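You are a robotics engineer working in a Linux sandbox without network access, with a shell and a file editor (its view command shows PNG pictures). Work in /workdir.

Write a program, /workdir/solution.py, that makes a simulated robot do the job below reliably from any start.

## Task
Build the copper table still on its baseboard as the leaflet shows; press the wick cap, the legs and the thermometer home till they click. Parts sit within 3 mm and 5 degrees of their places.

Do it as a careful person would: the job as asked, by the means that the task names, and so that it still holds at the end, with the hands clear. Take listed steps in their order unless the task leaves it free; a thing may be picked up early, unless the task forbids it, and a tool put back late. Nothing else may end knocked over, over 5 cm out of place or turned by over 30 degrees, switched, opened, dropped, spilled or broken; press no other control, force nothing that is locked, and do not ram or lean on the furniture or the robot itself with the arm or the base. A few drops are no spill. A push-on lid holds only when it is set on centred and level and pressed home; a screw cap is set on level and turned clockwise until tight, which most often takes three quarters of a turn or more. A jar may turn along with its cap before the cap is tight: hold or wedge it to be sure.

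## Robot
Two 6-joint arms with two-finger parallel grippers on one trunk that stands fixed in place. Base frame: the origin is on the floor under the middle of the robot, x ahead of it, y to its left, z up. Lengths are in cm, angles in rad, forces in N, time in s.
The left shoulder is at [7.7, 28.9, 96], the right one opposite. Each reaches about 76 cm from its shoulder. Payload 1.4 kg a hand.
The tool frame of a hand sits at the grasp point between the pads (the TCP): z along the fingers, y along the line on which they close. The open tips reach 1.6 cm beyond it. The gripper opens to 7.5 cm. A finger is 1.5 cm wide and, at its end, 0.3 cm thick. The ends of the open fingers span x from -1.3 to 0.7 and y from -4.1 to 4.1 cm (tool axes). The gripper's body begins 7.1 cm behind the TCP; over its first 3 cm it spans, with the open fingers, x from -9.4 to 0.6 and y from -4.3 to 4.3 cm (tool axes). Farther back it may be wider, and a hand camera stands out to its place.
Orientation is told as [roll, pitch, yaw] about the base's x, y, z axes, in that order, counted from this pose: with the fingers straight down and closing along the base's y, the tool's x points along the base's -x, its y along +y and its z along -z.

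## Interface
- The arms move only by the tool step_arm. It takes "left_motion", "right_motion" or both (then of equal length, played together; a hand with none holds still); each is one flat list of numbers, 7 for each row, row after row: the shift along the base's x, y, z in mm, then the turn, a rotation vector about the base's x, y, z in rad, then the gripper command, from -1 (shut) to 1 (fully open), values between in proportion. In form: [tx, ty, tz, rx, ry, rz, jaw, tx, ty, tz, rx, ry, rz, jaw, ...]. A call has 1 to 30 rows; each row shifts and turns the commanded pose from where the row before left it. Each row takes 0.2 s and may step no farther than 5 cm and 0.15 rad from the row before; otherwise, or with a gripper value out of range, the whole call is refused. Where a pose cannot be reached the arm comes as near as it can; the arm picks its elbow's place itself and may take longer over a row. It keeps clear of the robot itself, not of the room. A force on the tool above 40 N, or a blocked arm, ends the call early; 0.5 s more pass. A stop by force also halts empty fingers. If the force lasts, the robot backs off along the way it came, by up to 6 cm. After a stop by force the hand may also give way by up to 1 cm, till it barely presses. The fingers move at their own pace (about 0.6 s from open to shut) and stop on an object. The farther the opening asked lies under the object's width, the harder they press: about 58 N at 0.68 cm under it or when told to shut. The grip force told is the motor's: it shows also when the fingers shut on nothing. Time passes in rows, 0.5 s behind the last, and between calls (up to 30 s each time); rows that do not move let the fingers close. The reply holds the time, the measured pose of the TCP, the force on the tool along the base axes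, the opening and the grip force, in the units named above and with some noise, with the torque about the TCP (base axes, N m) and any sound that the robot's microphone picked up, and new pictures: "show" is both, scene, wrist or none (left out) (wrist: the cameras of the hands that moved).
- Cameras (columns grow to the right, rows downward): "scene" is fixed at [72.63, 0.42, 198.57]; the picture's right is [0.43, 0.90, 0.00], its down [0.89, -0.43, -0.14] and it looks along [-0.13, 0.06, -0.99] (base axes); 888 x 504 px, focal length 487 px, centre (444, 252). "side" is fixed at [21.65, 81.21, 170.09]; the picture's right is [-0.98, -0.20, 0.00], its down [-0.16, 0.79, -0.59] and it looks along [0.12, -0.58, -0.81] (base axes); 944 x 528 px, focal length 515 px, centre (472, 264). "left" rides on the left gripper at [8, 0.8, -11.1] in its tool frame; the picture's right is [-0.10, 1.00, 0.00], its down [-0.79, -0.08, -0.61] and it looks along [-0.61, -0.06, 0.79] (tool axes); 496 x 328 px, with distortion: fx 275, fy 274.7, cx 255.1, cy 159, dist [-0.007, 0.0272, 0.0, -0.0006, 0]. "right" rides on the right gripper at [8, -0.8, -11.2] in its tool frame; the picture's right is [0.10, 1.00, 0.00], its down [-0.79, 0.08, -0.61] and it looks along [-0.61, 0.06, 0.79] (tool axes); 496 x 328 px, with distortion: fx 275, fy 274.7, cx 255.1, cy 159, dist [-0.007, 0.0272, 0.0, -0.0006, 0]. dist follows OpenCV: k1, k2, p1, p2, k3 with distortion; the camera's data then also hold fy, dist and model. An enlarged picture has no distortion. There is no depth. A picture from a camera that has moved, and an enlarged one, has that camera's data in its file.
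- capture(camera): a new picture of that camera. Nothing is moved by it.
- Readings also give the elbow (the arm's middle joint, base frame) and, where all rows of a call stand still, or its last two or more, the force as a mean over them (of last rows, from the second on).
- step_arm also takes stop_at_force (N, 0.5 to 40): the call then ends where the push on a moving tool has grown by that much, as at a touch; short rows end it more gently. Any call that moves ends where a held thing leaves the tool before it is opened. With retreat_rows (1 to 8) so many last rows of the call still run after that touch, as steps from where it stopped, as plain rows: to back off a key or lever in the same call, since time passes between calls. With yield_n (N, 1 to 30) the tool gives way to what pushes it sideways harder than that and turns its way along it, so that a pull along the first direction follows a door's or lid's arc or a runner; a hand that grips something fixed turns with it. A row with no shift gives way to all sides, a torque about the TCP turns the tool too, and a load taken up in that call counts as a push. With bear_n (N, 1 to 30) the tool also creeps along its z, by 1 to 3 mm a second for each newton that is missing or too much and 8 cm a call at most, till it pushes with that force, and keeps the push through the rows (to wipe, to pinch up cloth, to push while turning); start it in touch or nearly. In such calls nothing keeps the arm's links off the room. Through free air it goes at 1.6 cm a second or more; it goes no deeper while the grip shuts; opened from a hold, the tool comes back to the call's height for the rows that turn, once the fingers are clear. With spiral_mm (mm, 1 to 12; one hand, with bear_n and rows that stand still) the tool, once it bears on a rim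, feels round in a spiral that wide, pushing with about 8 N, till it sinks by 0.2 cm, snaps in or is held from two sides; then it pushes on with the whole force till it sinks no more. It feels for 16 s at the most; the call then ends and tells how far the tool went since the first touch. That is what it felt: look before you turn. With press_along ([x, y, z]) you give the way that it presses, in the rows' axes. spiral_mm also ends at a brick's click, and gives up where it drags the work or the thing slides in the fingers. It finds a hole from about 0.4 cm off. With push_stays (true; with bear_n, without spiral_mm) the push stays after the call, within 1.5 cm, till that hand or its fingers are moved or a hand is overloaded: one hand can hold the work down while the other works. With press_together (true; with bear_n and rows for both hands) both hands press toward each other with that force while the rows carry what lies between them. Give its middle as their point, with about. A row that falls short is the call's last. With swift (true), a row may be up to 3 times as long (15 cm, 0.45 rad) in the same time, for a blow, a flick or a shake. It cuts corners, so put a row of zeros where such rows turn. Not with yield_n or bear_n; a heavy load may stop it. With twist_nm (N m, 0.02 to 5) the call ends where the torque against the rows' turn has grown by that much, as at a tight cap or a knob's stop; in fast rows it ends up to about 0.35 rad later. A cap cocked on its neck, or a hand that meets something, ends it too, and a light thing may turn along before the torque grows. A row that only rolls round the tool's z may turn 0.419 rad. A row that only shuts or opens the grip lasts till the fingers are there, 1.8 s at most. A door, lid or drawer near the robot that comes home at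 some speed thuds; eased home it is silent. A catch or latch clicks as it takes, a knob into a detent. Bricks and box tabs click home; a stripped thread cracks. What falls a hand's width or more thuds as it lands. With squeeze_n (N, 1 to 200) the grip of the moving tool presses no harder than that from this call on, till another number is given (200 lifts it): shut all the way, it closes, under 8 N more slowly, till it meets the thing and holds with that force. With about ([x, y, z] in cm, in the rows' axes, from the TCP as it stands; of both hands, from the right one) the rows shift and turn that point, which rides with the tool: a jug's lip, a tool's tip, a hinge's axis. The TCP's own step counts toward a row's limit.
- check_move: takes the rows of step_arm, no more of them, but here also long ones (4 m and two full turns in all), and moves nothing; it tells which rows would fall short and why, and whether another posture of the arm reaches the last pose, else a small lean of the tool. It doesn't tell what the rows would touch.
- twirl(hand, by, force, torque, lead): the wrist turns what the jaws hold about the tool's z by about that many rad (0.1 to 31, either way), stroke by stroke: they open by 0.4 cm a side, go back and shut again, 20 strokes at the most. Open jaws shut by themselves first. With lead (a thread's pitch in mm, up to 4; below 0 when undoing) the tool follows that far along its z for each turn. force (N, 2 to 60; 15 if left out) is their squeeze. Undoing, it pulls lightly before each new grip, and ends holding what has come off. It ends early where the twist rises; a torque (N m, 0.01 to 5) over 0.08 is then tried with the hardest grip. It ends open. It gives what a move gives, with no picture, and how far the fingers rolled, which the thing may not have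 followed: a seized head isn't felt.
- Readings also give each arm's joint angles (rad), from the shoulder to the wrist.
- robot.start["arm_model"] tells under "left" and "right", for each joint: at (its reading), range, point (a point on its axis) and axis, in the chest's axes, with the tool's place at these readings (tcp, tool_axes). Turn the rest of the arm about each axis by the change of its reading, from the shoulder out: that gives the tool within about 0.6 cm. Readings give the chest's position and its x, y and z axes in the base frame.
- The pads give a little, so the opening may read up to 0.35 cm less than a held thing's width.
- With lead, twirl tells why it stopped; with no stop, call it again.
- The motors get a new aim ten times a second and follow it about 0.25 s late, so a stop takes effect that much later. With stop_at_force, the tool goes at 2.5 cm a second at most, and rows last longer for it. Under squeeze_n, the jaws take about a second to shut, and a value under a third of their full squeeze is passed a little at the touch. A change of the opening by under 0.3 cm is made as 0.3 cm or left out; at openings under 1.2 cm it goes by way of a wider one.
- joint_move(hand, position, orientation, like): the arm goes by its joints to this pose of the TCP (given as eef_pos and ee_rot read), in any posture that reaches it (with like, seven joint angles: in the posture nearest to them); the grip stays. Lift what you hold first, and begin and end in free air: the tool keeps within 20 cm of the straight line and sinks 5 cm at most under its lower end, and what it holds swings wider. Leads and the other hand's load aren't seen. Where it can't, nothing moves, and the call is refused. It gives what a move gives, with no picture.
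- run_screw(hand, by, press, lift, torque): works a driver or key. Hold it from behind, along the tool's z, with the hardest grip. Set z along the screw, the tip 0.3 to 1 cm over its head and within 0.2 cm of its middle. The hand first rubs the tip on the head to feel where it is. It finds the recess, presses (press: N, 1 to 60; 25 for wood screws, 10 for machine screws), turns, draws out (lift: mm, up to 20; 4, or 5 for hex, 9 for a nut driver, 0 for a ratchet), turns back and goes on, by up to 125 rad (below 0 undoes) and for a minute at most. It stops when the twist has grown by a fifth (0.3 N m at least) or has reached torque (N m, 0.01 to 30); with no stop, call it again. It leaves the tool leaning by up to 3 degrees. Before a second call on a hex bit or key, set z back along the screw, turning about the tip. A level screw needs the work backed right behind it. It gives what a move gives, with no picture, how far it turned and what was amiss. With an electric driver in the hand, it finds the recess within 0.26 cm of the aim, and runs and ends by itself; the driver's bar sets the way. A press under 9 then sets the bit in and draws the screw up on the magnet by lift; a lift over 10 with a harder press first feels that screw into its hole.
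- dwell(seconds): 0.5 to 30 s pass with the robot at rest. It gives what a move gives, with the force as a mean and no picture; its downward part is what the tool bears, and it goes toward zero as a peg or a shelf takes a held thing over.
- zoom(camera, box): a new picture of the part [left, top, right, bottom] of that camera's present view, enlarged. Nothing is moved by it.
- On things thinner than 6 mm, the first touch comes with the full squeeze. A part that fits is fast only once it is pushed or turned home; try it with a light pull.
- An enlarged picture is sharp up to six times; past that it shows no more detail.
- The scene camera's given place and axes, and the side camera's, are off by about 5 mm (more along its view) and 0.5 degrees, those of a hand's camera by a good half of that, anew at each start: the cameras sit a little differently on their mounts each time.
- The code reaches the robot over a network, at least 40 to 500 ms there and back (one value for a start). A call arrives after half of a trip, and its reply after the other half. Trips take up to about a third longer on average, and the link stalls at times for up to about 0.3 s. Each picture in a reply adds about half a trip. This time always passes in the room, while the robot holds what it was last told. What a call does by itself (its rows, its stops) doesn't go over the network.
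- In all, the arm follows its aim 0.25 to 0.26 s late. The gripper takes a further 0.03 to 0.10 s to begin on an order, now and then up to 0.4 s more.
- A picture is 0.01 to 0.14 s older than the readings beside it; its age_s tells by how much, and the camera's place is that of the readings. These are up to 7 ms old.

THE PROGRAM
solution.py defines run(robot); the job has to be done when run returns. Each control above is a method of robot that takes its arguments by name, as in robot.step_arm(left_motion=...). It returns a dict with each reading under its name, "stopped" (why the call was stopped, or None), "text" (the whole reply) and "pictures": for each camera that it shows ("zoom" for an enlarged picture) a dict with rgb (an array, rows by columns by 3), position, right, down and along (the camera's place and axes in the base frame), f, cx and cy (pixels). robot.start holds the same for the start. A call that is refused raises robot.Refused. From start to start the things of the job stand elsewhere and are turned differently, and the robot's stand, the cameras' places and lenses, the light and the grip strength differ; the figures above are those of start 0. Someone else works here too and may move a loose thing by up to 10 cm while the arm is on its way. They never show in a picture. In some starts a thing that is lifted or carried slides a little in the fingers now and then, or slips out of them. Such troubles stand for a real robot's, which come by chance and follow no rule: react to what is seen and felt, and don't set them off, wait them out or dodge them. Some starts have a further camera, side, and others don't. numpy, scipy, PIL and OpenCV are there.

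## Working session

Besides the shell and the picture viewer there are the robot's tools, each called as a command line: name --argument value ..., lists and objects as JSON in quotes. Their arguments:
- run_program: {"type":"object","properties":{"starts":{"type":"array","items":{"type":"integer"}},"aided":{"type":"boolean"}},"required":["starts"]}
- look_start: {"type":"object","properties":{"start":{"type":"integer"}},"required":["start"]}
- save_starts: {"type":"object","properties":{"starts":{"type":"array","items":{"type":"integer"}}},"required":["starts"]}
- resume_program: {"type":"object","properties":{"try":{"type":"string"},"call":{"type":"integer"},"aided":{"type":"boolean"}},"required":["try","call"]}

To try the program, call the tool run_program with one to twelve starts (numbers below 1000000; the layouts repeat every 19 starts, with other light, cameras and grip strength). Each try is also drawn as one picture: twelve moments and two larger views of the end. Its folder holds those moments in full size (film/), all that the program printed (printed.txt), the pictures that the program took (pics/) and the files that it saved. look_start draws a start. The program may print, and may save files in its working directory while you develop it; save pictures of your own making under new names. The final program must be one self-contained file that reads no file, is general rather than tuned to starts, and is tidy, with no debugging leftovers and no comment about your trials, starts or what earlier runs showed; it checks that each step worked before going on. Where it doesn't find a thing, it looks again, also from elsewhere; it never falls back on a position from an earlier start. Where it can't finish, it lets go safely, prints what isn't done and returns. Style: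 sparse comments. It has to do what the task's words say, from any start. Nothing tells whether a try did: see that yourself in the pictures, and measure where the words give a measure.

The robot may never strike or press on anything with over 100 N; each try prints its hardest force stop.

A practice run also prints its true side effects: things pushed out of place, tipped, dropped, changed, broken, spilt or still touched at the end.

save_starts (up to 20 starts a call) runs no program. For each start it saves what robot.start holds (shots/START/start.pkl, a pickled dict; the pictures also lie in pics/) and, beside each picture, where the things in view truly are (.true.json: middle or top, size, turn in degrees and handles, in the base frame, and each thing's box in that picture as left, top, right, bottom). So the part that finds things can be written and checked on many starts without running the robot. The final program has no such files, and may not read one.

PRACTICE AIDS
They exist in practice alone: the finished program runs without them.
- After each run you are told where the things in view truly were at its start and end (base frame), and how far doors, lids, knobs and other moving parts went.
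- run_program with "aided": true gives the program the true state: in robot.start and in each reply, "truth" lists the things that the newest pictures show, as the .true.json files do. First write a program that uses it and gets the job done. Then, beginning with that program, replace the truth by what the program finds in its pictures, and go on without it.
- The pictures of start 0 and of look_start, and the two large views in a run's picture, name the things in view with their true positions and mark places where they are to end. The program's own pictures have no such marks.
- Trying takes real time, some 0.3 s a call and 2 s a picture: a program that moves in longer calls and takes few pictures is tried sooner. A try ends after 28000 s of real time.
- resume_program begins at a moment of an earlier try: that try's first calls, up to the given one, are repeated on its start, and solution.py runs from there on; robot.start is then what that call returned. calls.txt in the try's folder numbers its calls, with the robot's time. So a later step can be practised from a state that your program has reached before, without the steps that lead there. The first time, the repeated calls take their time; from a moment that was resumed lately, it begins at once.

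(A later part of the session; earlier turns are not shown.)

```bash
cd /workdir; cat src/i_cell.py; cat dev/hooks.py
```

```text
# ---------------------------------------------------------------- the two arms at the table

PARK = {"left": np.array([1.45, -0.25, 1.95, 1.3, 0, 0]), "right": np.array([-1.45, -0.25, 1.95, 1.3, 0, 0])}
CLEAR = 0.3


class Cell:
    def __init__(self, robot):
        self.link = Link(robot)
        self.arms = [Arm(self.link, name) for name in HANDS]
        self.fixed = [Camera(self.link, name) for name in ("scene", "side") if name in robot.start["pictures"]]
        self.things = [Body(kind) for kind in CORES for _ in range(3 if kind == "leg" else 1)]
        self.board, self.corners, self.changes, self.calibrated = self.named("baseboard"), None, None, False

    def other(self, arm):
        return self.arms[arm is self.arms[0]]

    def named(self, kind):
        return next(body for body in self.things if body.kind == kind)

    def besides(self, *bodies):
        return [body for body in self.things if body.local is not None and body not in bodies]

    def hiding(self, camera, *but):
        """The solids that may stand between a camera and the given bodies."""
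        return solids(b for b in self.besides(*but) if b.sure) + [s for arm in self.arms for s in screens(arm, arm is camera)]

    def travel(self, arm, q):
        room, part = Room(solids(self.besides(arm.load)), self.other(arm)), arm.load
        way = room.route(arm, q, arm.width, (part.shape, part.local)) if part else room.route(arm, q, arm.jaw)
        arm.refuge = None
        arm.follow(way)
        if np.abs(q - arm.q).max() > 0.03:
            arm.follow([q])
        arm.refuge = arm.T

    def park(self, *arms):
        for arm in arms or sorted(self.arms, key=lambda arm: -arm.T[2, 3]):
            if np.abs(PARK[arm.name] - arm.q).max() > 0.15:
                self.travel(arm, PARK[arm.name])
            arm.drift, arm.refuge, arm.jaw = arm.stand, None, arm.jaw if arm.load else OPEN

    def register(self, camera, focus, radius, *but, doubt=0.2):
        """A picture of the room round a point, with the camera's place corrected by what it sees of the still."""
        view, F, still = camera.look(focus, radius), pose(focus), [b for b in self.besides(*but) if self.board.bears(b)]
        group = sorted([(b.shape, inv(F) @ b.T) for b in still], key=lambda g: norm(apply(g[1], g[0].centre)))
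        fit = seek([view], group, F, belief(doubt, 0.3), self.hiding(camera, *still))
        view.tied = fit.score > 0.25 and fit.count > 60
        if view.tied:
            camera.drift, view.T = F @ inv(fit.T) @ camera.drift, F @ inv(fit.T) @ view.T
        return view

    def watch(self, arm, postures, eyes, part, placed, focus, own, hiding):
        """Takes a hand to the posture from which it best sees a part from across the line of sight `own`, if it can."""
        sight = unit(focus - eyes)
        score = norm(np.cross(sight, own), axis=1) * np.minimum(norm(sight[:, :2], axis=1) + 0.2, 1) - 0.004 * norm(focus - eyes, axis=1)
        score = score * 0.6 ** failed(arm, postures)
        best = np.argsort(-score)[:30]
        for i in best:
            P = part.shape.edges(placed, eyes[i], 0.4)[0]
            seen = ~np.any([shape.hides(To, P, eyes[i]) for shape, To in hiding], 0)
            score[i] *= np.average(seen, weights=1 / (3 + norm(P - focus, axis=1)))
        room = Room(solids(self.besides()), self.other(arm))
        for i in best[np.argsort(-score[best])][:4]:
            try:
                way = room.route(arm, postures[i], arm.jaw)
            except Mishap:
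                continue
            arm.follow(way)
            return True
        return False

    def lookouts(self, wanted):
        """The fixed cameras, then the hands' cameras over one place after another."""
        for camera in self.fixed:
            if self.board.sure:
                self.register(camera, self.board.centre, 20, doubt=1)
            whole = camera.whole()
            view = camera.mosaic(whole)
            if camera.before:
                lost = [(b.shape, b.before) for b in wanted if b.before is not None]
                moved = solids(b for b in self.besides() if b.sure and (b.before is None or norm(b.T - b.before) > 1))
                changes = Changes(view, camera.before, whole, lost, moved)
                self.changes = self.changes or changes
                yield camera, changes
            yield camera, Survey(view)
        if self.calibrated or not self.board.sure:
            places = [body.centre for body in self.besides() if not body.sure]
            for point in places + [np.array([x, y, TABLE]) for x in (40, 66) for y in (42, 12, -12, -42)]:
                arm = self.arms[int(point[1] < 0)]
                postures, eyes = vantages(arm, Room(solids(self.besides()), self.other(arm)), point, (28, 38), TABLE + 14)
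                if len(postures) and not arm.load:
                    self.travel(arm, postures[np.argmax(unit(eyes - point)[:, 2])])
                    yield arm, Survey(arm.whole())
                    self.park(arm)

    def examine(self, part, fits, eye):
        """Looks at a part from near by and from the side, and takes the fit that this bears out best."""
        shape, T = part.shape, fits[0].T
        point, own = apply(T, shape.centre), unit(apply(T, shape.centre) - eye)
        part.put(T)
        for arm in self.arms[::1 if point[1] > 0 else -1]:
            room, hiding = Room(solids(self.besides()), self.other(arm)), solids(self.besides(part))
            if not arm.load and self.watch(arm, *vantages(arm, room, point, (24, 31, 39), TABLE + 11), part, T, point, own, hiding):
                break
        else:
            return
        view, hiding, best = arm.look(point, shape.radius + 3.5), self.hiding(arm, part), 0
        self.park(arm)
        for fit in fits[:6]:
            F = pose(apply(fit.T, shape.centre))
            doubt = np.linalg.inv(fit.info + belief(2, 12)) + np.linalg.inv(belief([0.5, 0.5, 1], 2, rot(swing(EZ, own))))
            near = seek([view], [(shape, inv(F) @ fit.T)], F, np.linalg.inv(doubt), hiding)
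            worth = near.score + 0.5 * fit.score - 0.005 * near.strain
            if near.score > CLEAR * part.faint and worth > best:
                part.put(grounded(shape, end_for_end(view, part, near.T @ inv(F) @ fit.T, hiding), 0.35))
                best, part.sure = worth, True
        if part.sure and part.kind == "cooler":
            part.put(respun([view], part, hiding))

    def track(self, part, fits, survey, others):
        """Examines the likeliest places of a part that has strayed."""
        shape, likely = part.shape, []
        puzzled = isinstance(survey, Changes) and max(fit.score for fit in fits) < 0.6
        for fit in fits + (survey.find(part.kind, as_leaning(part.kind), others) if puzzled else []):
            support = self.changes.support(shape, fit.T, self.hiding(self.fixed[0], part)) if self.changes else 1
            if fit.score > 0.25 * part.faint and support > 0.3:
                worth = fit.score * support * np.sqrt(survey.covered([(shape, fit.T)]).sum()) * (1.3 if fit in fits else 1)
                likely.append((worth, apply(fit.T, shape.centre), fit))
        likely.sort(key=lambda place: -place[0])
        for _ in range(3):
            if likely and not part.sure:
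                near = [fit for _, point, fit in likely if norm(point - likely[0][1]) < shape.radius]
                likely, part.clicked = [place for place in likely if place[2] not in near], False
                self.examine(part, near, survey.view.eye)

    def find(self, body, camera, survey):
        """Places a thing by its best fit in a survey."""
        kind, known, ring = body.kind, body.local is not None, self.named("ring")
        riders = {b: inv(body.T) @ b.T for b in self.besides(body) if body.bears(b)}
        if kind == "block" and not known:
            riders = dict(zip((b for b in self.things if b.kind == "leg"), (pose([x, 0, 0.6]) for x in PEGS)))
        extras, others = [(b.shape, L) for b, L in riders.items()], self.hiding(camera, body, *riders)
        fits = [refine(survey.view, [(body.shape, np.eye(4)), *extras], body.T, 0.4, 2, others)] if known else []
        if kind == "rest" and ring.sure and ring.parent is None:
            fits.append(best_spin(survey.view, kind, shifted(ring.T, EZ * (TABLE - ring.T[2, 3])), others))
        strayed = self.calibrated and kind in KIT
        fits += survey.find(kind, as_laid_out(kind) * (kind != "leg") + (as_fallen(kind) if strayed else []), others, extras)
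        if not fits:
            return
        fit = max(fits, key=merit)
        stays = body.parent and norm(fit.T[:3] - body.T[:3], axis=0)[2:] @ [5, 1] < 0.8
        if body.parent and self.board.bears(body) and fit.score < 0.45:
            body.sure = fits[0].score > 0.12 or fits[0].count < 25
        elif strayed and not stays:
            self.track(body, fits, survey, others)
        elif fit.score > max(0.2, body.clarity):
            if not stays:
                body.put(fit.T)
            turn = np.sqrt(np.linalg.inv(fit.info + belief(1, 20))[5, 5])
            body.clarity, body.sure = fit.score, fit.score > 0.32 and (stays or kind not in ("ring", "cooler") or turn < 1.3 * DEG)
            for rider in [] if known else riders:
                rider.parent, rider.local, rider.sure = body, riders[rider], True

    def search(self):
        """Looks for whatever is not surely placed, from one camera after another."""
        wanted = [body for body in self.things if not body.sure]
        for body in wanted:
            body.clarity, self.changes = 0, None
        for camera, survey in self.lookouts(wanted) if wanted else ():
            if self.corners is None:
                self.corners = survey.corners
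            for body in wanted:
                if not body.sure:
                    self.find(body, camera, survey)
            if all(body.sure for body in wanted if body.kind != "rest"):
                break
        for body in wanted:
            body.sure, body.clarity = body.sure or self.calibrated and body.clarity > 0, 0
        self.park()
        if self.calibrated and all(body.sure for body in self.besides()):
            for camera in self.fixed:
                camera.before = camera.whole()
            for body in self.besides():
                body.before = body.T

    def glance(self):
        """Checks with the scene camera that each thing is still where it was."""
        camera, view = self.fixed[0], None
        for body in sorted((b for b in self.besides() if b.sure and not b.clicked and not isinstance(b.parent, Arm)), key=lambda b: b.centre[1]):
            if view is None or view.holds(view.project(apply(body.T, body.shape.points))).mean() < 0.9:
                view = camera.look(body.centre + max(18 - body.shape.radius, 0) * EY, 26)
            fit = refine(view, [(body.shape, np.eye(4))], body.T, 0.3, 1, self.hiding(camera, body))
            moved = norm(apply(fit.T, body.shape.centre) - body.centre) > (0.5 if body is self.board else 1)
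            if fit.count > 25:
                body.sure, body.clarity = fit.score > max(0.13, 0.6 * body.clarity) and not moved, fit.score

    def calibrate(self):
        """Looks at the baseboard from several sides and works out the offsets of the arms and of their stand."""
        board, sights, x, middle = self.board, [], np.zeros(30), pose(self.board.T[:3, 3])
        first, drifts, corners = [(b, b.T) for b in self.besides() if not b.parent], [c.drift for c in self.fixed], self.corners
        doubt = np.r_[np.tile(np.r_[np.array([1, 1, 1, 3, 3, 3]) * DEG, np.full(3, 0.3), np.full(3, 0.3 * DEG)], 2),
                      1.5, 1.5, 0.7, 0.5 * DEG, DEG, 2 * DEG]

        def misses(x):
            level = np.array([0, 0, 1, 1, 1, 0])
            stand, table = (nudged(middle, x[24:] * mask) @ inv(middle) for mask in (level, 1 - level))
            for arm, own in zip(self.arms, x[:24].reshape(2, 12)):
                arm.bias, arm.mount, arm.stand, arm.drift = own[:6], nudged(arm.given_mount, own[6:]), stand, stand
            for body, T in first:
                body.put(table @ T)
            for camera, drift in zip(self.fixed, drifts):
                camera.drift, self.corners = table @ drift, apply(table, corners)
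            out = [W @ gap(T @ inv(stand @ forward(arm.name, arm.true(raw)) @ arm.mount) @ board.T @ inv(L), seen)
                   for arm, raw, T, L, seen, W in sights]
            return np.r_[np.ravel([r / (1 + r @ r / 30) ** 0.25 for r in out]), x / doubt]

        misses(x)
        for arm in self.arms:
            postures, eyes = vantages(arm, Room(solids(self.besides()), self.other(arm)), board.centre, (25, 33, 42), TABLE + 16)
            apart, good = 0.02 * eyes[:, 2] - norm(postures[:, 4:], axis=1), 0
            for i in range(min(9, len(postures))):
                q = postures[np.argmax(apart)]
                apart = np.minimum(apart if i else np.inf, norm((postures - q) * [1.5, 1.5, 1.5, 1, 1, 0.6], axis=1))
                self.travel(arm, q)
                view = arm.zoom((70, 0), (426, 235))
                F, wide = pose(view.eye), 3.5 if good == 0 else 2 if good < 3 else 0.8
                along, L = unit(board.centre - view.eye), inv(F) @ board.T
                guesses = [nudged(F, np.r_[along * a, along * b * DEG] * wide) for a in (-0.5, 0, 0.5) for b in (-1.4, -0.7, 0, 0.7, 1.4)]
                fit = seek([view], [(board.shape, L)], F, belief(0.6 * wide, wide), self.hiding(arm, board), guesses)
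                if fit.score > 0.35 and fit.count > 150:
                    spread = np.linalg.inv(fit.info + belief(9, 30)) + np.linalg.inv(belief(0.06, 0.08))
                    sights.append((arm, arm.motors() + arm.loose, view.T, L, fit.T, np.linalg.cholesky(np.linalg.inv(spread)).T))
                    for _ in range(3):
                        r = misses(x)
                        J = np.array([misses(x + d) - r for d in np.diag(doubt) / 100]).T * 100
                        x = x - doubt * np.linalg.lstsq(J, r, rcond=None)[0]
                    misses(x)
                    good += 1
                if good == 6:
                    break
            if good < 3:
                raise Mishap("the %s hand's camera does not find the baseboard" % arm.name)
            self.park(arm)
        self.glance()
        self.calibrated = board.sure
        return np.mean(misses(x) ** 2)
# development wrapper: logging, overlays, checkpoints
import os,types,traceback,resource
LOG=open('log.txt','w'); T0=time.time(); CALLS=[0]; NOW=[0]; REC=[]
def log(*a):
    print('[%d %.0fs]'%(CALLS[0],NOW[0]),*[np.round(x,2) if isinstance(x,(float,np.ndarray,np.floating)) else x for x in a],file=LOG,flush=True)
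def g6(d): return np.r_[np.round(d[:3]*10,1),np.round(d[3:]/DEG,1)]
class Spy:
    def __init__(s,robot): s.r=robot; s.start=robot.start; s.Refused=robot.Refused; s.truth={}
    def __getattr__(s,n):
        def f(**k):
            r=getattr(s.r,n)(**k); CALLS[0]+=1; NOW[0]=r.get('t',NOW[0])
            extra=[l for l in r['text'].split('\n') if not l.startswith(('t:','left_','right_','chest','truth','left joints allow','right joints allow','stops so far'))]
            if n=='step_arm':
                if r['stopped'] or extra: log('   step |',' / '.join([r['stopped'] or '']+extra)[:260])
            elif any('heard' in l for l in extra): log('   heard in',n,extra)
            return r
        return f
_seek=seek; SHOTS=[0]; DRAW=[True]
def seek(views,group,T,prior,others=(),guesses=None):
    f=_seek(views,group,T,prior,others,guesses); who=sys._getframe(1).f_code.co_name
    if who=='refine': return f
    SHOTS[0]+=1; name=[k for k,s in SHAPES.items() if s is group[0][0]][0]
    log('    seek#%d'%SHOTS[0],who,name,'score %.2f n %d strain %.1f'%(f.score,f.count,f.strain),g6(gap(T,f.T)))
    if DRAW[0]:
        os.makedirs('fits',exist_ok=True)
        ims=[draw(v,[(s,f.T@L) for s,L in group],others=others,spacing=7) for v in views]
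        cv2.imwrite('fits/%03d.jpg'%SHOTS[0],tile(ims,len(ims))[...,::-1],[1,85])
    return f
def after(cls,name,say):
    old=getattr(cls,name)
    def new(self,*a,**k):
        try: r=old(self,*a,**k)
        except Mishap as e: log('  !!',name,e); raise
        say(self,r,*a,**k); return r
    setattr(cls,name,new)
def _bear(s,r,T,F):
    R=s.link.readings; h=s.name; log('   bear',F,'dev',g6(gap(T@pose(PAD),s.T@pose(PAD))),'F',R[h+'_contact_force'],R[h+'_torque'],'lean %.0f'%np.degrees(np.arccos(np.clip(-T[2,2],-1,1))))
    REC.append(dict(tag='bear',F=F,hand=h,raw=s.motors(),lead=s.lead.copy(),force=R[h+'_contact_force'],torque=R[h+'_torque'],kind=s.load and s.load.kind))
after(Arm,'bear',_bear); after(Arm,'stroke',lambda s,r,T,F,sw: log('   stroke',F,r,'dev',g6(gap(T@pose(PAD),s.T@pose(PAD)))))
after(Arm,'lower',lambda s,r,depth,step: log('   lower',r,depth,'F',s.link.readings[s.name+'_contact_force']))
after(Arm,'trim',lambda s,r,T,point=PAD: log('   trim',g6(gap(T@pose(point),s.T@pose(point)))))
_send=Arm.send
def send(s,aims,**k):
    a=dict(tag='send',who=sys._getframe(2).f_code.co_name+'/'+sys._getframe(3).f_code.co_name,hand=s.name,raw0=s.motors(),lead0=s.lead.copy(),aims=np.array(aims)); REC.append(a); r=_send(s,aims,**k); a['raw1']=s.motors(); return r
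Arm.send=send
after(Job,'measure',lambda s,r,*a: log('   measure',g6(-r)))
after(Job,'enter',lambda s,r,*a: log('  enter',r))
after(Job,'press',lambda s,r,*a: log('  pressed',r))
after(Job,'carry',lambda s,r,arm,g: log('  carried',arm.load.kind,'w',arm.width,'lean %.0f'%np.degrees(np.arccos(-arm.T[2,2]))))
after(Job,'post',lambda s,r,*a: log('  post',r.name))
after(Job,'calibrate',lambda s,r: log('CAL',r,g6(gap(np.eye(4),s.arms[0].stand))[3:],[list(np.round(a.bias/DEG,1)) for a in s.arms][0][:0],*[np.r_[a.bias/DEG] for a in s.arms]))
after(Job,'choose',lambda s,r,p,*a: sys._getframe(2).f_code.co_name=='next_move' and log('  choose',p.kind,'%.2f'%r.cost,*(r.arm and (r.arm.name,'lean %.0f'%np.degrees(np.arccos(np.clip(-r.hold[2,2],-1,1))),'z %.1f'%apply(r.hold,PAD)[2]) or ())))
after(Job,'detour',lambda s,r,p,*a: log('  detour',p.kind,r[0],r[1].arm and np.r_[r[2][:3,3],r[2][2,2]]))
after(Job,'take',lambda s,r,p,plan: log('  took',p.kind,'w',plan.arm.width,'local',g6(gap(pose(PAD),p.local@plan.hold@pose(PAD)))))
after(Job,'seat',lambda s,r,*a: log('SEATED',g6(r)))
after(Job,'find',lambda s,r,b,cam,sv: log('  find',b.kind,cam.name,type(sv).__name__,'sure' if b.sure else 'UNSURE',b.clarity,b.local is not None and np.r_[b.centre,b.T[2,2]]))
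after(Job,'examine',lambda s,r,b,*a: log('  examined',b.kind,b.sure,np.r_[b.centre,b.T[:3,2]]))
after(Job,'glance',lambda s,r: log('  glance',*['%s%s %.2f'%('' if b.sure else '**',b.kind[:4],b.clarity) for b in s.besides()]))
after(Job,'set_down',lambda s,r,*a: log('  set down'))
after(Job,'recover',lambda s,r,*a: log('  recovered',[(a.width,a.load and a.load.kind) for a in s.arms]))
_adv=Job.advance
def advance(s,part,n):
    log('STEP',part.kind,n,'real %.0f cpu %.0f mem %.0f'%(time.time()-T0,time.process_time(),resource.getrusage(0).ru_maxrss/1024)); pickle.dump((CALLS[0],[(b.kind,b.local is not None and b.T,b.parent and s.things.index(b.parent) if isinstance(b.parent,Body) else None,b.sure,b.clarity,b.clicked) for b in s.things],[(a.bias,a.mount,a.stand,a.lead,a.loose,a.jaw) for a in s.arms],[c.drift for c in s.fixed],s.corners,{s.things.index(b):p for b,p in s.sockets.items()},[(c.lens.T,c.lens.f,c.lens.c,c.lens.size) for c in s.fixed+s.arms],[a.given_mount for a in s.arms]),open('state%d.pkl'%CALLS[0],'wb'))
    try: _adv(s,part,n)
    except Mishap as e: log('MISHAP',e); raise
Job.advance=advance
NAMES={'still baseboard':'baseboard','spirit burner':'burner','wick cap':'cap','stand leg':'leg','stand ring':'ring','copper boiler':'boiler','herb sieve':'sieve','receiving glass':'glass','copper cooler':'cooler','copper coil':'coil','onion head':'head','dial thermometer':'thermometer','ring rest':'rest','drilled parts block':'block','leaflet':'leaflet'}
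def from_truth(t):
    k=NAMES[t['name']]; T=pose([*t['centre'][:2],t['foot_top_z'][0]],rot(EZ*t['yaw']*DEG))
    return k,T@pose({'head':[-4.85,0,0],'cooler':[-1.9,0,0],'leaflet':[0,-9.65,0]}.get(k,[0,0,0]))

_respun=respun
def respun(views,part,others):
    T=_respun(views,part,others); log('   respun %.0f'%np.degrees(heading((inv(part.T)@T)[:,0]))); return T
def resumed(robot,path):
    calls,things,arms,drifts,corners,sockets,lenses,mounts=pickle.load(open(path,'rb')); CALLS[0]=calls
    st=dict(robot.dwell(seconds=0.5)); names=['scene','side'][:len(drifts)]+list(HANDS)
    st['pictures']={n:robot.capture(camera=n)['pictures'][n] for n in names}; robot.start=st
    j=Job(robot); j.corners=corners; j.calibrated=bool(sockets); j.sockets={j.things[i]:p for i,p in sockets.items()}
    for c,d in zip(j.fixed,drifts): c.drift=d
    for a,s,m in zip(j.arms,arms,mounts): a.bias,a.mount,a.stand,a.lead,a.loose,a.jaw=s; a.given_mount=m; a.drift=a.stand
    for b,(k,T,p,sure,cl,ck) in zip(j.things,things): b.local=None if T is False else T; b.sure,b.clarity,b.clicked=sure,cl,ck
    Ts=[b.local for b in j.things]
    for b,T,t in zip(j.things,Ts,things):
        if t[2] is not None: b.parent,b.local=j.things[t[2]],inv(Ts[t[2]])@T
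    return j
import signal
PROF=collections.Counter()
def _tick(sig,fr):
    seen=set()
    while fr: seen.add(fr.f_code.co_qualname); fr=fr.f_back
    PROF.update(seen)
def profile():
    try: signal.signal(signal.SIGPROF,_tick); signal.setitimer(signal.ITIMER_PROF,0.1,0.1)
    except Exception as e: log('no profiler',e)
```

```bash
cd /workdir; grep -n "STEP\|Trying\|MISHAP\|SEATED\|END" runs/029_start77/log.txt | cut -c1-200
```

```text
16:[12 7s] STEP burner 0 real 385 cpu 98 mem 310
32:[48 95s] STEP burner 1 real 473 cpu 110 mem 310
54:[66 133s] MISHAP the still is not where it was
58:[85 148s] STEP burner 2 real 571 cpu 128 mem 310
115:[144 253s] SEATED [0.6 0.5 0.5 0.1 0.  0. ]
117:[149 253s] STEP cap 0 real 688 cpu 144 mem 310
169:[194 327s] SEATED [-1.   0.1  0.1  0.   0.4  0. ]
171:[199 327s] STEP leg 0 real 784 cpu 159 mem 310
265:[261 424s] SEATED [-0.1 -0.1 -0.  -0.2  0.1 -0. ]
269:[277 424s] STEP leg 0 real 954 cpu 187 mem 310
343:[326 517s] SEATED [ 0.  -0.   0.1  0.   0.  -0. ]
345:[331 517s] STEP leg 0 real 1074 cpu 205 mem 310
423:[382 603s] SEATED [-0.  -0.1 -0.1  0.1  0.  -0. ]
425:[387 603s] STEP ring 0 real 1205 cpu 226 mem 310
488:[435 684s] SEATED [-0.1  0.5  0.1  0.2  0.1  0.1]
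490:[440 684s] STEP boiler 0 real 1346 cpu 250 mem 310
537:[488 760s] SEATED [-0.1  0.6  0.5  0.9 -0.1 -0.1]
539:[493 760s] STEP sieve 0 real 1460 cpu 271 mem 310
592:[542 838s] SEATED [ 1.7 -0.9  0.3  0.2 -0.8 -0.2]
594:[547 838s] STEP glass 0 real 1568 cpu 291 mem 310
600:[552 851s] MISHAP the glass is not where it was
612:[573 878s] STEP glass 1 real 1611 cpu 300 mem 322
617:[577 886s] MISHAP the glass is not where it was
629:[598 913s] STEP glass 2 real 1653 cpu 309 mem 322
634:[602 922s] MISHAP the glass is not where it was
646:[623 948s] STEP glass 3 real 1697 cpu 317 mem 322
808:[706 1110s] MISHAP the glass is not seen in the fingers
811:[716 1128s] STEP glass 4 real 2012 cpu 388 mem 322
828:[736 1166s] MISHAP the glass is not where it was
840:[756 1193s] STEP glass 5 real 2110 cpu 406 mem 322
933:[830 1347s] SEATED [-0.6 -1.1  0.4  0.  -0.3  0. ]
935:[835 1347s] STEP cooler 0 real 2349 cpu 451 mem 322
987:[877 1436s] SEATED [ 0.3  1.2 -1.   0.4 -0.1  1.8]
989:[882 1436s] STEP coil 0 real 2498 cpu 483 mem 322
1196:[1032 1695s] SEATED [-1.1 -0.6  0.2  0.   0.2 -1.6]
1198:[1037 1695s] STEP head 0 real 2940 cpu 605 mem 322
1273:[1102 1812s] SEATED [-1.3  0.3  0.3 -0.7  0.8  0.9]
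1275:[1107 1812s] STEP thermometer 0 real 3132 cpu 647 mem 322
1280:[1110 1822s] MISHAP a pose is out of the right arm's reach
1285:[1129 1832s] STEP thermometer 1 real 3158 cpu 654 mem 322
1377:[1232 2034s] SEATED [ 0.7  0.6  0.5  0.9 -0.9  0. ]
1379:[1237 2034s] END real 3412
```

```bash
cd /workdir; sed -n '592,660p;790,860p' runs/029_start77/log.txt | cut -c1-170
```

```text
[542 838s] SEATED [ 1.7 -0.9  0.3  0.2 -0.8 -0.2]
[545 838s]   glance leaf 0.87 base 0.61 bloc 0.80 ring 0.67 boil 0.60 head 0.66 cool 0.59 siev 0.58 burn 0.43 cap 0.00 coil 0.62 ther 0.51 leg 0.00 leg 0.00 leg 0.00 glas
[547 838s] STEP glass 0 real 1568 cpu 291 mem 310
[547 838s]   choose glass 1.06 right lean 48 z 3.4
[549 847s]     seek#346 spot glass score 0.32 n 296 strain 0.3 [ 0.3  0.1  0.6  0.2 -0.1 -0. ]
[551 851s]    trim [-1.9  0.8 -0.9  0.1  0.2 -0.1]
[552 851s]     seek#347 spot glass score 0.15 n 298 strain 21.2 [-0.  -0.6  5.3  0.8  0.1 -0. ]
[552 851s]   !! take the glass is not where it was
[552 851s] MISHAP the glass is not where it was
[553 853s]   recovered [(2.52, None), (5.19, None)]
[557 860s]   glance leaf 0.86 base 0.62 bloc 0.80 ring 0.67 boil 0.60 head 0.67 cool 0.60 siev 0.57 burn 0.43 cap 0.00 coil 0.62 ther 0.51 leg 0.00 leg 0.00 leg 0.00 **gl
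[558 860s]     seek#348 register baseboard score 0.63 n 1217 strain 0.1 [ 0.3 -0.1  0.1 -0.  -0.1  0. ]
[571 878s]     seek#349 examine glass score 0.40 n 382 strain 1.5 [ 4.5  3.5 -1.7  0.3 -0.6 -0. ]
[571 878s]     seek#350 examine glass score 0.40 n 382 strain 1.5 [ 4.4  3.9 -0.9  0.3 -0.7 -0. ]
[571 878s]     seek#351 examine glass score 0.30 n 389 strain 0.9 [ 3.7  3.6  2.6  0.4 -0.5 -0. ]
[571 878s]     seek#352 examine glass score 0.14 n 171 strain 11.5 [ 10.7 -29.4 -33.5   1.3  -0.4   0.5]
[571 878s]     seek#353 examine glass score 0.13 n 295 strain 2.1 [ 4.  -4.6 -5.4 -0.4 -0.1 -3. ]
[571 878s]     seek#354 examine glass score 0.14 n 162 strain 12.1 [ 10.1 -31.5 -33.1  -0.8  -0.1  -0.3]
[571 878s]   examined glass True [ 41.76 -29.83  76.32  -0.01  -0.     1.  ]
[571 878s]   find glass scene Changes sure 0 [ 41.76 -29.83  76.32   1.  ]
[573 878s] STEP glass 1 real 1611 cpu 300 mem 322
[573 878s]   choose glass 1.49 right lean 48 z 3.4
[575 884s]     seek#355 spot glass score 0.34 n 321 strain 0.9 [-2.  -3.   0.7  0.2 -0.   0.1]
[577 886s]     seek#356 spot glass score 0.20 n 184 strain 0.3 [ 0.1 -0.3  0.3 -0.2 -0.1 -0. ]
[577 886s]   !! take the glass is not where it was
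[577 886s] MISHAP the glass is not where it was
[578 888s]   recovered [(2.52, None), (5.19, None)]
[582 894s]   glance leaf 0.86 base 0.61 bloc 0.81 ring 0.66 boil 0.62 head 0.66 cool 0.57 siev 0.59 burn 0.43 cap 0.00 coil 0.60 ther 0.50 leg 0.00 leg 0.00 leg 0.00 **gl
[583 894s]     seek#357 register baseboard score 0.63 n 1217 strain 0.0 [ 0. -0.  0. -0. -0.  0.]
[596 913s]     seek#358 examine glass score 0.40 n 382 strain 1.1 [ 4.   3.2 -1.3  0.  -0.3  0. ]
[596 913s]     seek#359 examine glass score 0.40 n 382 strain 1.3 [ 4.   3.5 -0.5  0.5 -0.9  0. ]
[596 913s]     seek#360 examine glass score 0.31 n 386 strain 1.0 [ 3.9  4.   2.4  0.2 -0.3 -0. ]
[596 913s]     seek#361 examine glass score 0.07 n 157 strain 11.0 [  5.2 -30.2 -39.2   1.4   0.5  -0.5]
[596 913s]     seek#362 examine glass score 0.07 n 339 strain 0.2 [-0.5 -0.9  1.1 -0.6 -0.1 -0.3]
[596 913s]     seek#363 examine glass score 0.14 n 282 strain 4.1 [ 3.7 -5.  -4.6  0.1 -0.3 -4.6]
[596 913s]   examined glass True [ 41.72 -29.85  76.33  -0.02  -0.01   1.  ]
[596 913s]   find glass scene Changes sure 0 [ 41.72 -29.85  76.33   1.  ]
[598 913s] STEP glass 2 real 1653 cpu 309 mem 322
[598 913s]   choose glass 2.57 right lean 48 z 3.4
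[600 920s]     seek#364 spot glass score 0.35 n 303 strain 1.2 [-3.3 -2.4  0.4  0.1  0.4  0.1]
[602 922s]     seek#365 spot glass score 0.16 n 341 strain 20.0 [ 1.5 -0.2  5.2 -0.1 -0.1 -0. ]
[602 922s]   !! take the glass is not where it was
[602 922s] MISHAP the glass is not where it was
[603 924s]   recovered [(2.52, None), (5.19, None)]
[607 931s]   glance leaf 0.86 base 0.61 bloc 0.80 ring 0.66 boil 0.61 head 0.66 cool 0.58 siev 0.59 burn 0.43 cap 0.00 coil 0.61 ther 0.50 leg 0.00 leg 0.00 leg 0.00 **gl
[608 931s]     seek#366 register baseboard score 0.63 n 1217 strain 0.0 [ 0. -0. -0.  0. -0. -0.]
[621 948s]     seek#367 examine glass score 0.41 n 377 strain 1.7 [ 4.3  4.5 -1.   0.4 -0.7 -0. ]
[621 948s]     seek#368 examine glass score 0.41 n 377 strain 1.5 [ 4.4  3.9 -1.8  0.1 -0.3 -0. ]
[621 948s]     seek#369 examine glass score 0.31 n 381 strain 1.4 [ 4.5  4.5  1.9  0.4 -0.5 -0.1]
[621 948s]     seek#370 examine glass score 0.13 n 290 strain 1.8 [ 3.3 -5.1 -5.4 -0.5 -1.9 -2.7]
[621 948s]     seek#371 examine glass score 0.15 n 161 strain 11.5 [ 11.  -29.8 -33.3  -0.6   0.1  -0.4]
[621 948s]     seek#372 examine glass score 0.14 n 279 strain 3.3 [ 4.8 -4.5 -6.  -1.   0.4 -3.7]
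[621 948s]   examined glass True [ 41.64 -29.85  76.33  -0.01  -0.01   1.  ]
[621 948s]   find glass scene Changes sure 0 [ 41.64 -29.85  76.33   1.  ]
[623 948s] STEP glass 3 real 1697 cpu 317 mem 322
[623 948s]   choose glass 2.78 right lean 40 z 3.4
[625 956s]     seek#373 spot glass score 0.37 n 394 strain 1.5 [-4.1 -3.4  0.5  0.1  0.3  0.1]
[626 959s]    trim [ 0.4  2.  -0.1  0.3  0.2  0.4]
[628 961s]     seek#374 spot glass score 0.31 n 393 strain 1.0 [ 0.8 -0.3  0.5  0.2  0.4  0. ]
[629 963s]    trim [ 0.3 -0.6 -1.5 -0.1 -0.9 -0.2]
[630 964s]    trim [-0.1 -0.6 -1.3 -0.1 -0.6 -0.5]
[633 968s]     seek#375 gauge glass score 0.27 n 478 strain 2.9 [-1.5 -0.6  0.8 -1.2 -1.1  0. ]
[633 968s]     seek#376 gauge glass score 0.25 n 499 strain 5.3 [-1.3 -2.4  2.2  2.9 -1.   0.1]
[633 968s]     seek#377 gauge glass score 0.24 n 485 strain 16.4 [-2.   1.6  6.9  9.   0.4  0.2]
[633 968s]     seek#378 gauge glass score 0.15 n 516 strain 6.1 [-0.8 -2.4  2.6  6.1  0.3 -1.2]
[633 968s]     seek#379 gauge glass score 0.20 n 499 strain 8.6 [-1.4  5.1  1.6  5.4 -0.1 -2.4]
[633 968s]   took glass w 3.72 local [-1.2  1.6 -1.6 -0.1  1.3 -0.8]
[636 978s]     seek#380 gauge glass score 0.35 n 500 strain 0.3 [-0.8  0.3 -0.5  0.2 -0.7  0. ]
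[636 978s]     seek#381 gauge glass score 0.19 n 534 strain 3.0 [-2.2 -1.2  4.5  2.4 -7.5 -0.9]
[697 1100s]     seek#476 gauge glass score 0.22 n 1014 strain 0.3 [-0.4 -0.  -0.1  0.1 -0.6  0. ]
[697 1100s]    measure [ 0.2 -0.2  6.5 -0.4 -1.  -0.4]
[699 1103s]    lower True 0.65 F [4.3, 2.9, 0.0]
[700 1103s]     seek#477 register baseboard score 0.63 n 443 strain 0.7 [ 1.   0.4 -0.5  0.   0.2 -0.1]
[701 1103s]     seek#478 register baseboard score 0.71 n 674 strain 0.0 [ 0.1  0.1 -0.1 -0.   0.  -0. ]
[701 1103s]     seek#479 measure glass score 0.21 n 477 strain 0.6 [ 1.   0.6 -0.7 -0.   0.  -0. ]
[701 1103s]     seek#480 gauge glass score 0.24 n 957 strain 1.4 [ 0.6 -0.4 -0.4  0.4  0.7  0. ]
[701 1103s]    measure [-0.4  0.4  1.2  0.2 -0.4 -0.2]
[701 1103s]   enter True
[702 1107s]    bear 3 dev [-13.7  -5.8 -20.   -1.4   3.5  -0. ] F [5.1, 2.0, -0.3] [-0.04, 0.03, 0.0] lean 42
[703 1108s]    bear 0 dev [-0.7 -0.3 -0.3 -0.1  0.2 -0. ] F [6.9, 3.3, -1.3] [-0.03, -0.03, 0.02] lean 38
[705 1110s]     seek#481 register baseboard score 0.62 n 411 strain 0.4 [ 0.8  0.1 -0.5  0.1 -0.1  0.1]
[706 1110s]     seek#482 register baseboard score 0.69 n 666 strain 0.0 [0.  0.1 0.1 0.  0.  0. ]
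[706 1110s]     seek#483 measure glass score 0.18 n 289 strain 0.2 [-0.2 -0.1  0.2  0.  -0.  -0. ]
[706 1110s]     seek#484 gauge glass score 0.16 n 781 strain 0.5 [-0.5  0.2  0.1 -0.5  0.6 -0. ]
[706 1110s]   !! measure the glass is not seen in the fingers
[706 1110s]   !! press the glass is not seen in the fingers
[706 1110s]   !! seat the glass is not seen in the fingers
[706 1110s] MISHAP the glass is not seen in the fingers
[708 1115s]   recovered [(7.5, None), (3.72, 'glass')]
[714 1128s]   glance leaf 0.86 base 0.61 bloc 0.81 ring 0.66 boil 0.62 head 0.66 cool 0.58 siev 0.58 burn 0.43 cap 0.00 coil 0.66 ther 0.48 leg 0.00 leg 0.00 leg 0.00 gla
[716 1128s] STEP glass 4 real 2012 cpu 388 mem 322
[718 1138s]     seek#485 gauge glass score 0.23 n 514 strain 7.6 [-0.1  0.6 10.8 -0.3 -0.3 -0.1]
[718 1138s]     seek#486 gauge glass score 0.23 n 514 strain 2.5 [-0.2  0.5  5.9 -0.1 -0.4 -0.1]
[718 1138s]     seek#487 gauge glass score 0.14 n 544 strain 2.8 [ 3.7  3.7  3.6  1.  -1.  -0.1]
[718 1138s]     seek#488 gauge glass score 0.23 n 410 strain 15.2 [  3.7   2.3  10.9  10.7 -13.4  -2.4]
[718 1138s]     seek#489 gauge glass score 0.18 n 374 strain 15.9 [ 5.3  3.3 12.2  6.  -8.2 -2.5]
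[720 1143s]     seek#490 gauge glass score 0.26 n 513 strain 0.3 [-0.4  0.2  0.8  0.7 -1.7 -0.1]
[720 1143s]     seek#491 gauge glass score 0.26 n 512 strain 2.4 [-0.4  0.3  5.8  0.7 -1.7 -0.1]
[720 1143s]     seek#492 gauge glass score 0.28 n 513 strain 2.7 [-0.3 -0.   6.6  0.8 -0.8 -0. ]
[720 1143s]     seek#493 gauge glass score 0.25 n 452 strain 4.8 [-1.  -0.7 -4.9 -3.5  2.  -3.2]
[720 1143s]     seek#494 gauge glass score 0.23 n 493 strain 7.1 [-4.2 -2.6  8.8  0.3 -1.9 -0.5]
[720 1143s]   carried glass w 3.72 lean 41
[721 1151s]    trim [-0.7 -2.2 -2.5  0.1 -0.3 -0. ]
[722 1154s]    trim [-0.4 -0.8 -0.3  0.2  0.4  0.3]
[732 1162s]    lower True 3.6 F [2.1, 1.2, 0.3]
[736 1166s]     seek#495 spot glass score 0.04 n 581 strain 6.6 [ 9.8 -1.1  0.8  0.1 -0.1 -0. ]
[736 1166s]   !! set_down the glass is not where it was
[736 1166s] MISHAP the glass is not where it was
[736 1166s]   recovered [(7.5, None), (5.13, None)]
[740 1172s]   glance leaf 0.86 base 0.61 bloc 0.81 ring 0.66 boil 0.62 head 0.67 cool 0.59 siev 0.59 burn 0.43 cap 0.00 coil 0.66 ther 0.50 leg 0.00 leg 0.00 leg 0.00 **g
[741 1172s]     seek#496 register baseboard score 0.63 n 1217 strain 0.0 [ 0. -0. -0. -0.  0. -0.]
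[754 1193s]     seek#497 examine glass score 0.44 n 406 strain 1.8 [ 0.3  0.3 -1.  -0.8  2.3 -1.5]
[754 1193s]     seek#498 examine glass score 0.40 n 413 strain 7.7 [-3.  -3.2  0.5 -1.1  5.3  2.3]
[754 1193s]     seek#499 examine glass score 0.10 n 410 strain 2.2 [-1.1 -2.1  2.3  1.3  3.1  1.3]
[754 1193s]     seek#500 examine glass score 0.10 n 406 strain 2.1 [-2.6  2.2  2.4  1.6  3.   2. ]
[754 1193s]     seek#501 examine glass score 0.11 n 397 strain 3.5 [  7.6  -7.  -15.3  -2.3   1.    1.1]
[754 1193s]     seek#502 examine glass score 0.10 n 403 strain 2.3 [  4.   -7.5 -15.9  -1.9  -0.6  -1.2]
[754 1193s]   examined glass True [44.59  6.55 75.94 -0.97 -0.25  0.02]
[754 1193s]   find glass scene Changes sure 0 [44.59  6.55 75.94  0.02]
[756 1193s] STEP glass 5 real 2110 cpu 406 mem 322
[756 1193s]   choose glass inf
[756 1193s]   detour glass 2.4 [38. -7. 74.  1.]
[758 1203s]     seek#503 spot glass score 0.41 n 593 strain 0.5 [ 1.7  1.5 -0.4  0.7 -1.3 -0.9]
[759 1207s]    trim [ 1.1  1.1 -1.7  0.   0.2 -0.1]
[761 1210s]    trim [ 0.8  1.2  0.6  0.4 -0.5  0. ]
[762 1210s]     seek#504 spot glass score 0.43 n 724 strain 0.3 [-0.3 -0.6  0.   0.   0.  -0.2]
[763 1214s]    trim [ 1.8 -0.1  0.5  0.1 -0.   0.2]
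[764 1215s]    trim [ 1.9  0.   0.6  0.1 -0.   0.2]
[767 1218s]     seek#505 gauge glass score 0.38 n 524 strain 2.1 [ 0.5  1.5 -0.2  0.   0.1 -0.5]
[767 1218s]     seek#506 gauge glass score 0.26 n 480 strain 2.9 [-0.8  0.9  2.8  0.8 -2.7  0.3]
[767 1218s]     seek#507 gauge glass score 0.30 n 540 strain 16.5 [ 1.1  1.8  6.9  3.1 -8.2  2.3]
[767 1218s]     seek#508 gauge glass score 0.38 n 524 strain 5.8 [ 0.5  1.6  4.8  0.   0.1 -0.5]
[767 1218s]     seek#509 gauge glass score 0.30 n 540 strain 14.0 [-4.8  0.3 -6.6  1.3 -1.5  2.1]
[767 1218s]   took glass w 3.72 local [ 1.3  1.4 -0.1  0.3  0.1  0.6]
[769 1227s]     seek#510 gauge glass score 0.48 n 527 strain 0.6 [-0.9  0.1  0.7 -0.   0.1 -0. ]
[769 1227s]   carried glass w 3.72 lean 43
[770 1230s]    trim [-0.3  0.5  0.5 -0.6  0.5 -0.3]
[780 1238s]    lower True 3.6 F [-1.5, -2.9, 2.6]
[784 1242s]     seek#511 spot glass score 0.52 n 627 strain 1.6 [-0.8 -0.2 -1.  -0.5 -0.3 -0. ]
[784 1242s]   set down
```

```bash
cd /workdir; d=runs/029_start77/fits; python3 dev/m4.py $d/346.jpg $d/347.jpg $d/356.jpg $d/484.jpg $d/490.jpg $d/495.jpg; grep -n "faint" src/*.py | cut -c1-200; cat src/d_view.py
```

```text
src/g_room.py:10:        self.faint = 0.68 if kind == "glass" else 1
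src/i_cell.py:116:            if near.score > CLEAR * part.faint and worth > best:
src/i_cell.py:128:            if fit.score > 0.25 * part.faint and support > 0.3:
src/k_job.py:133:        if fit.score < CLEAR * part.faint:
src/k_job.py:190:        seen = fit.score > 0.24 * part.faint
src/k_job.py:373:        part.sure = fit.score > 0.25 * part.faint

# ---------------------------------------------------------------- pictures

def camera_pose(pic):
    u, _, v = np.linalg.svd(np.c_[pic["right"], pic["down"], pic["along"]])
    return pose(pic["position"], u @ v)


class View:
    """An undistorted picture; T is the camera's pose."""

    def __init__(self, pic, T=None):
        self.T = camera_pose(pic) if T is None else T
        self.rgb, self.f = np.ascontiguousarray(pic["rgb"]), float(pic["f"])
        self.c = np.array([pic["cx"], pic["cy"]]) - 0.5
        self.size = np.array(self.rgb.shape[1::-1])
        if pic.get("dist") is not None:
            K = np.array([[self.f, 0, self.c[0]], [0, self.f, self.c[1]], [0, 0, 1]])
            lens = K * [[1, 1, 1], [1, pic.get("fy", self.f) / self.f, 1], [1, 1, 1]]
            maps = cv2.initUndistortRectifyMap(lens, np.array(pic["dist"], float), None, K, tuple(self.size), cv2.CV_32F)
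            self.rgb = cv2.remap(self.rgb, *maps, cv2.INTER_CUBIC, borderMode=cv2.BORDER_REPLICATE)
        self._slopes = None

    @property
    def eye(self):
        return self.T[:3, 3]

    @property
    def slopes(self):
        if self._slopes is None:
            lab = cv2.cvtColor(self.rgb.astype(np.float32) / 255, cv2.COLOR_RGB2Lab)
            light = 45 * np.log(lab[..., 0] + 25)
            img = np.dstack([cv2.GaussianBlur(light, (0, 0), 0.7), 1.5 * cv2.GaussianBlur(lab[..., 1:], (0, 0), 1.1)])
            slopes = [cv2.Sobel(img, cv2.CV_32F, 1 - k, k, scale=0.125) for k in (0, 1)]
            grain = max(0.12, float(np.median(norm(slopes[0][::5, ::5], axis=2))))
            self._slopes = [s / grain for s in slopes]
        return self._slopes

    def project(self, P):
        Q = apply(inv(self.T), P)
        return self.c + self.f * Q[..., :2] / np.maximum(Q[..., 2:], 0.5)

    def rays(self, uv):
        q = (np.asarray(uv, float) - self.c) / self.f
        return np.concatenate([q, np.ones_like(q[..., :1])], -1) @ self.T[:3, :3].T

    def on_plane(self, uv, z):
        d = self.rays(uv)
        return self.eye + d * ((z - self.eye[2]) / np.minimum(d[..., 2:], -0.02))

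    def holds(self, uv, margin=3):
        return ((uv > margin) & (uv < self.size - 1 - margin)).all(-1)

    def outline(self, shape, T, others=(), spacing=5):
        """Visible edge points of a shape, their pixels and their outward normals in the picture."""
        centre = apply(T, shape.centre)
        P, D = shape.edges(T, self.eye, spacing * norm(centre - self.eye) / self.f)
        uv = self.project(P)
        keep = self.holds(uv)
        for other, To in others:
            keep[keep] = ~other.hides(To, P[keep], self.eye)
        P, D, uv = P[keep], D[keep], uv[keep]
        n = unit(self.project(P + 0.01 * D) - uv)[:, ::-1] * [1, -1]
        return P, uv, np.where((n * (uv - self.project(centre))).sum(1, keepdims=True) < 0, -n, n)

    def edges_near(self, uv, n, reach, black, most=4):
        """Offsets along the normals at which the picture has an edge, and how clear each is (0 to 1)."""
        s, t = np.arange(-reach - 1, reach + 2.0), n[:, ::-1] * [1, -1]
        at = uv[:, None, None] + s[:, None, None] * n[:, None, None] + np.array([[-2], [0], [2]]) * t[:, None, None]
        grid = at.reshape(len(uv), -1, 2).astype(np.float32)
        gx, gy = (cv2.remap(g, grid, None, cv2.INTER_LINEAR).reshape(*at.shape[:3], 3).mean(2) for g in self.slopes)
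        rise = gx * n[:, None, :1] + gy * n[:, None, 1:]
        across, along = norm(rise, axis=2), norm(gx * t[:, None, :1] + gy * t[:, None, 1:], axis=2)
        a, b, c = across[:, :-2], across[:, 1:-1], across[:, 2:]
        strength = np.where((b > a) & (b >= c), np.maximum(b - 1.5 * along[:, 1:-1] - 0.7, 0), 0)
        offset = s[1:-1] + np.clip(0.5 * (a - c) / np.minimum(a - 2 * b + c, -1e-6), -0.5, 0.5)
        clear = strength / (strength + 3) * np.where(black & (rise[:, 1:-1, 0] < 0), 0.25, 1)
        best = np.argsort(-clear, axis=1)[:, :most]
        return np.take_along_axis(offset, best, 1), np.take_along_axis(clear, best, 1)

    def pull(self, P, n, about):
        """Pixels along n that the points move for a shift and for a turn about a point."""
        Q = apply(inv(self.T), P)
        g = self.f / Q[:, 2:] * np.c_[n, -(n * Q[:, :2]).sum(1) / Q[:, 2]] @ self.T[:3, :3].T
        return np.c_[g, np.cross(P - about, g)]

    def around(self, point, radius):
        """The part of the picture that shows the room round a point."""
        uv, half = self.project(point), 1.3 * radius * self.f / norm(point - self.eye) + 10
        lo = np.clip(uv - half, 0, self.size - 24).astype(int)
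        hi = np.clip(uv + half, lo + 24, self.size).astype(int)
        cx, cy = self.c + 0.5 - lo
        return View(dict(rgb=self.rgb[lo[1]:hi[1], lo[0]:hi[0]], f=self.f, cx=cx, cy=cy), self.T)

    def smaller(self, k):
        size = (self.size / k).astype(int)
        rgb = cv2.resize(self.rgb[:int(size[1] * k), :int(size[0] * k)], tuple(size), interpolation=cv2.INTER_AREA)
        cx, cy = (self.c + 0.5) / k
        return View(dict(rgb=rgb, f=self.f / k, cx=cx, cy=cy), self.T)

    def edge_maps(self, pad):
        """For each of 12 directions, how much more of such an edge lies at a pixel than round about."""
        gx, gy = self.slopes
        xx, xy, yy = (cv2.GaussianBlur((a * b).sum(2), (0, 0), 0.8) for a, b in ((gx, gx), (gx, gy), (gy, gy)))
        maps = []
        for a in np.arange(12) * np.pi / 12:
            across = np.maximum(xx * np.cos(a) ** 2 + xy * np.sin(2 * a) + yy * np.sin(a) ** 2, 0).astype(np.float32)
            m = np.maximum(np.sqrt(across) - 1.3 * np.sqrt(np.abs(xx + yy - across)), 0)
            m = cv2.GaussianBlur(m / (m + 3), (0, 0), 0.8)
            maps.append(np.pad(m - 0.7 * cv2.blur(m, (15, 15)), pad))
        return maps


def slide(maps, pad, uv, n, window):
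    """The edge score of an outline at every shift of up to `window` pixels."""
    total = np.zeros((2 * window + 1,) * 2, np.float32)
    bins = np.round(heading(n) / (np.pi / 12)).astype(int) % 12
    for (u, v), b in zip(np.round(uv).astype(int) + pad - window, bins):
        total += maps[b][v:v + 2 * window + 1, u:u + 2 * window + 1]
    return total


def peaks(score, count, apart):
    top = np.flatnonzero(score >= cv2.dilate(score, np.ones((2 * apart + 1,) * 2, np.uint8)))
    top = top[np.argsort(-score.flat[top])[:count]]
    return [(score.flat[i], np.array(np.unravel_index(i, score.shape)[::-1])) for i in top]


def belief(shift, turn, axes=np.eye(3)):
    """An information matrix from the doubts in place (cm) and turn (degrees) along the given axes."""
    axes = np.kron(np.eye(2), axes)
    return axes @ np.diag(np.r_[np.ones(3) * shift, np.ones(3) * turn * DEG] ** -2.0) @ axes.T


class Fit:
    """Moves a group of shapes, rigidly tied to the pose T, onto the edges in the pictures."""

    def __init__(self, views, group, T, prior, others=(), gates=(10, 5, 3), mean=None):
        mean = T if mean is None else mean
        for reach in gates:
            J, offsets, clear = [np.zeros((0, 6))], [np.zeros((0, 4))], [np.zeros((0, 4))]
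            placed = [(shape, T @ L) for shape, L in group]
            for view in views:
                for i, (shape, Ts) in enumerate(placed):
                    P, uv, n = view.outline(shape, Ts, placed[:i] + placed[i + 1:] + list(others))
                    if len(P):
                        o, w = view.edges_near(uv, n, reach + 1, shape.black and norm(view.eye - T[:3, 3]) > 22)
                        J.append(view.pull(P, n, T[:3, 3])), offsets.append(o), clear.append(w)
            J, offsets, clear = map(np.concatenate, (J, offsets, clear))
            d, away = np.zeros(6), gap(mean, T)
            for sigma in np.geomspace(reach * 0.6, max(0.8, reach * 0.2), 7):
                miss = offsets - (J @ d)[:, None]
                w = clear * np.exp(-0.5 * (miss / sigma) ** 2)
                w /= 0.15 + w.sum(1, keepdims=True)
                trust = 0.15 / max(sigma, 1) ** 2
                self.info = trust * (J.T * w.sum(1)) @ J
                d += 1.3 * np.linalg.solve(self.info + prior, trust * J.T @ (w * miss).sum(1) - prior @ (away + d))
            T = nudged(T, d)
        near = (clear * np.exp(-0.5 * ((offsets - (J @ d)[:, None]) / 1.0) ** 2)).max(1)
        self.T, self.count, self.total = T, len(near), near.sum()
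        self.score = self.total / max(self.count, 20)
        self.strain = gap(mean, T) @ prior @ gap(mean, T)


def hunt(view, maps, group, guesses, window, others=()):
    """Slides each guessed pose over the picture; gives the best as (score, guess, pixel shift)."""
    pad, found = (len(maps[0]) - view.size[1]) // 2, []
    for T in guesses:
        placed = [(shape, T @ L) for shape, L in group]
        lines = [view.outline(*placed[i], placed[:i] + placed[i + 1:] + list(others), 3) for i in range(len(placed))]
        uv, n = (np.concatenate([line[k] for line in lines]) for k in (1, 2))
        if len(uv) > 10:
            score = slide(maps, pad, uv, n, window) / np.sqrt(len(uv))
            found += [(s, T, at - window) for s, at in peaks(score, 3, 2)]
    return sorted(found, key=lambda c: -c[0])


def likeliest(view, group, guesses, others, reach, count):
    """The few guessed poses, unlike each other, that come within `reach` of fitting a picture best."""
    shape, L = group[0]
    pixel = norm(apply(guesses[0] @ L, shape.centre) - view.eye) / view.f
    k = max(1, shape.radius / 35 / pixel)
    small, window, kept = view.smaller(k), int(reach / pixel / k) + 2, []
    for _, T, _ in hunt(small, small.edge_maps(window), group, guesses, window, others):
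        if len(kept) < count and all(norm(gap(T, U) * [1, 1, 1, 4, 4, 4]) > 0.7 for U in kept):
            kept.append(T)
    return kept


def seek(views, group, T, prior, others=(), guesses=None):
    """A fit that may start further off than the edges lie apart."""
    doubt, (shape, L) = np.linalg.inv(prior), group[0]
    centre, starts, small = apply(T @ L, shape.centre), [T], []
    for view in views:
        J = view.pull(np.array([centre, centre]), np.eye(2), T[:3, 3])
        spread = 3 * np.sqrt(np.linalg.eigvalsh(J @ doubt @ J.T)[1])
        k = float(np.clip(min(spread / 15, shape.radius * view.f / norm(centre - view.eye) / 35), 1, 4))
        small.append(view.smaller(k))
        window = int(min(spread / k, 150)) + 2
        for _, guess, shift in hunt(small[-1], small[-1].edge_maps(window), group, guesses or [T], window, others)[:3 if guesses else 2]:
            start = nudged(guess, doubt @ J.T @ np.linalg.solve(J @ doubt @ J.T + np.eye(2), shift * k))
            if guess is not T or norm(shift) > 2.5:
                starts.append(start)
    if len(starts) > 1:
        fits = [Fit(small, group, start, prior, others, (6, 4), T) for start in starts]
        starts = [max(fits, key=lambda fit: fit.total - 0.3 * fit.strain).T]
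    return Fit(views, group, starts[0], prior, others, (10, 5, 3), T)
```

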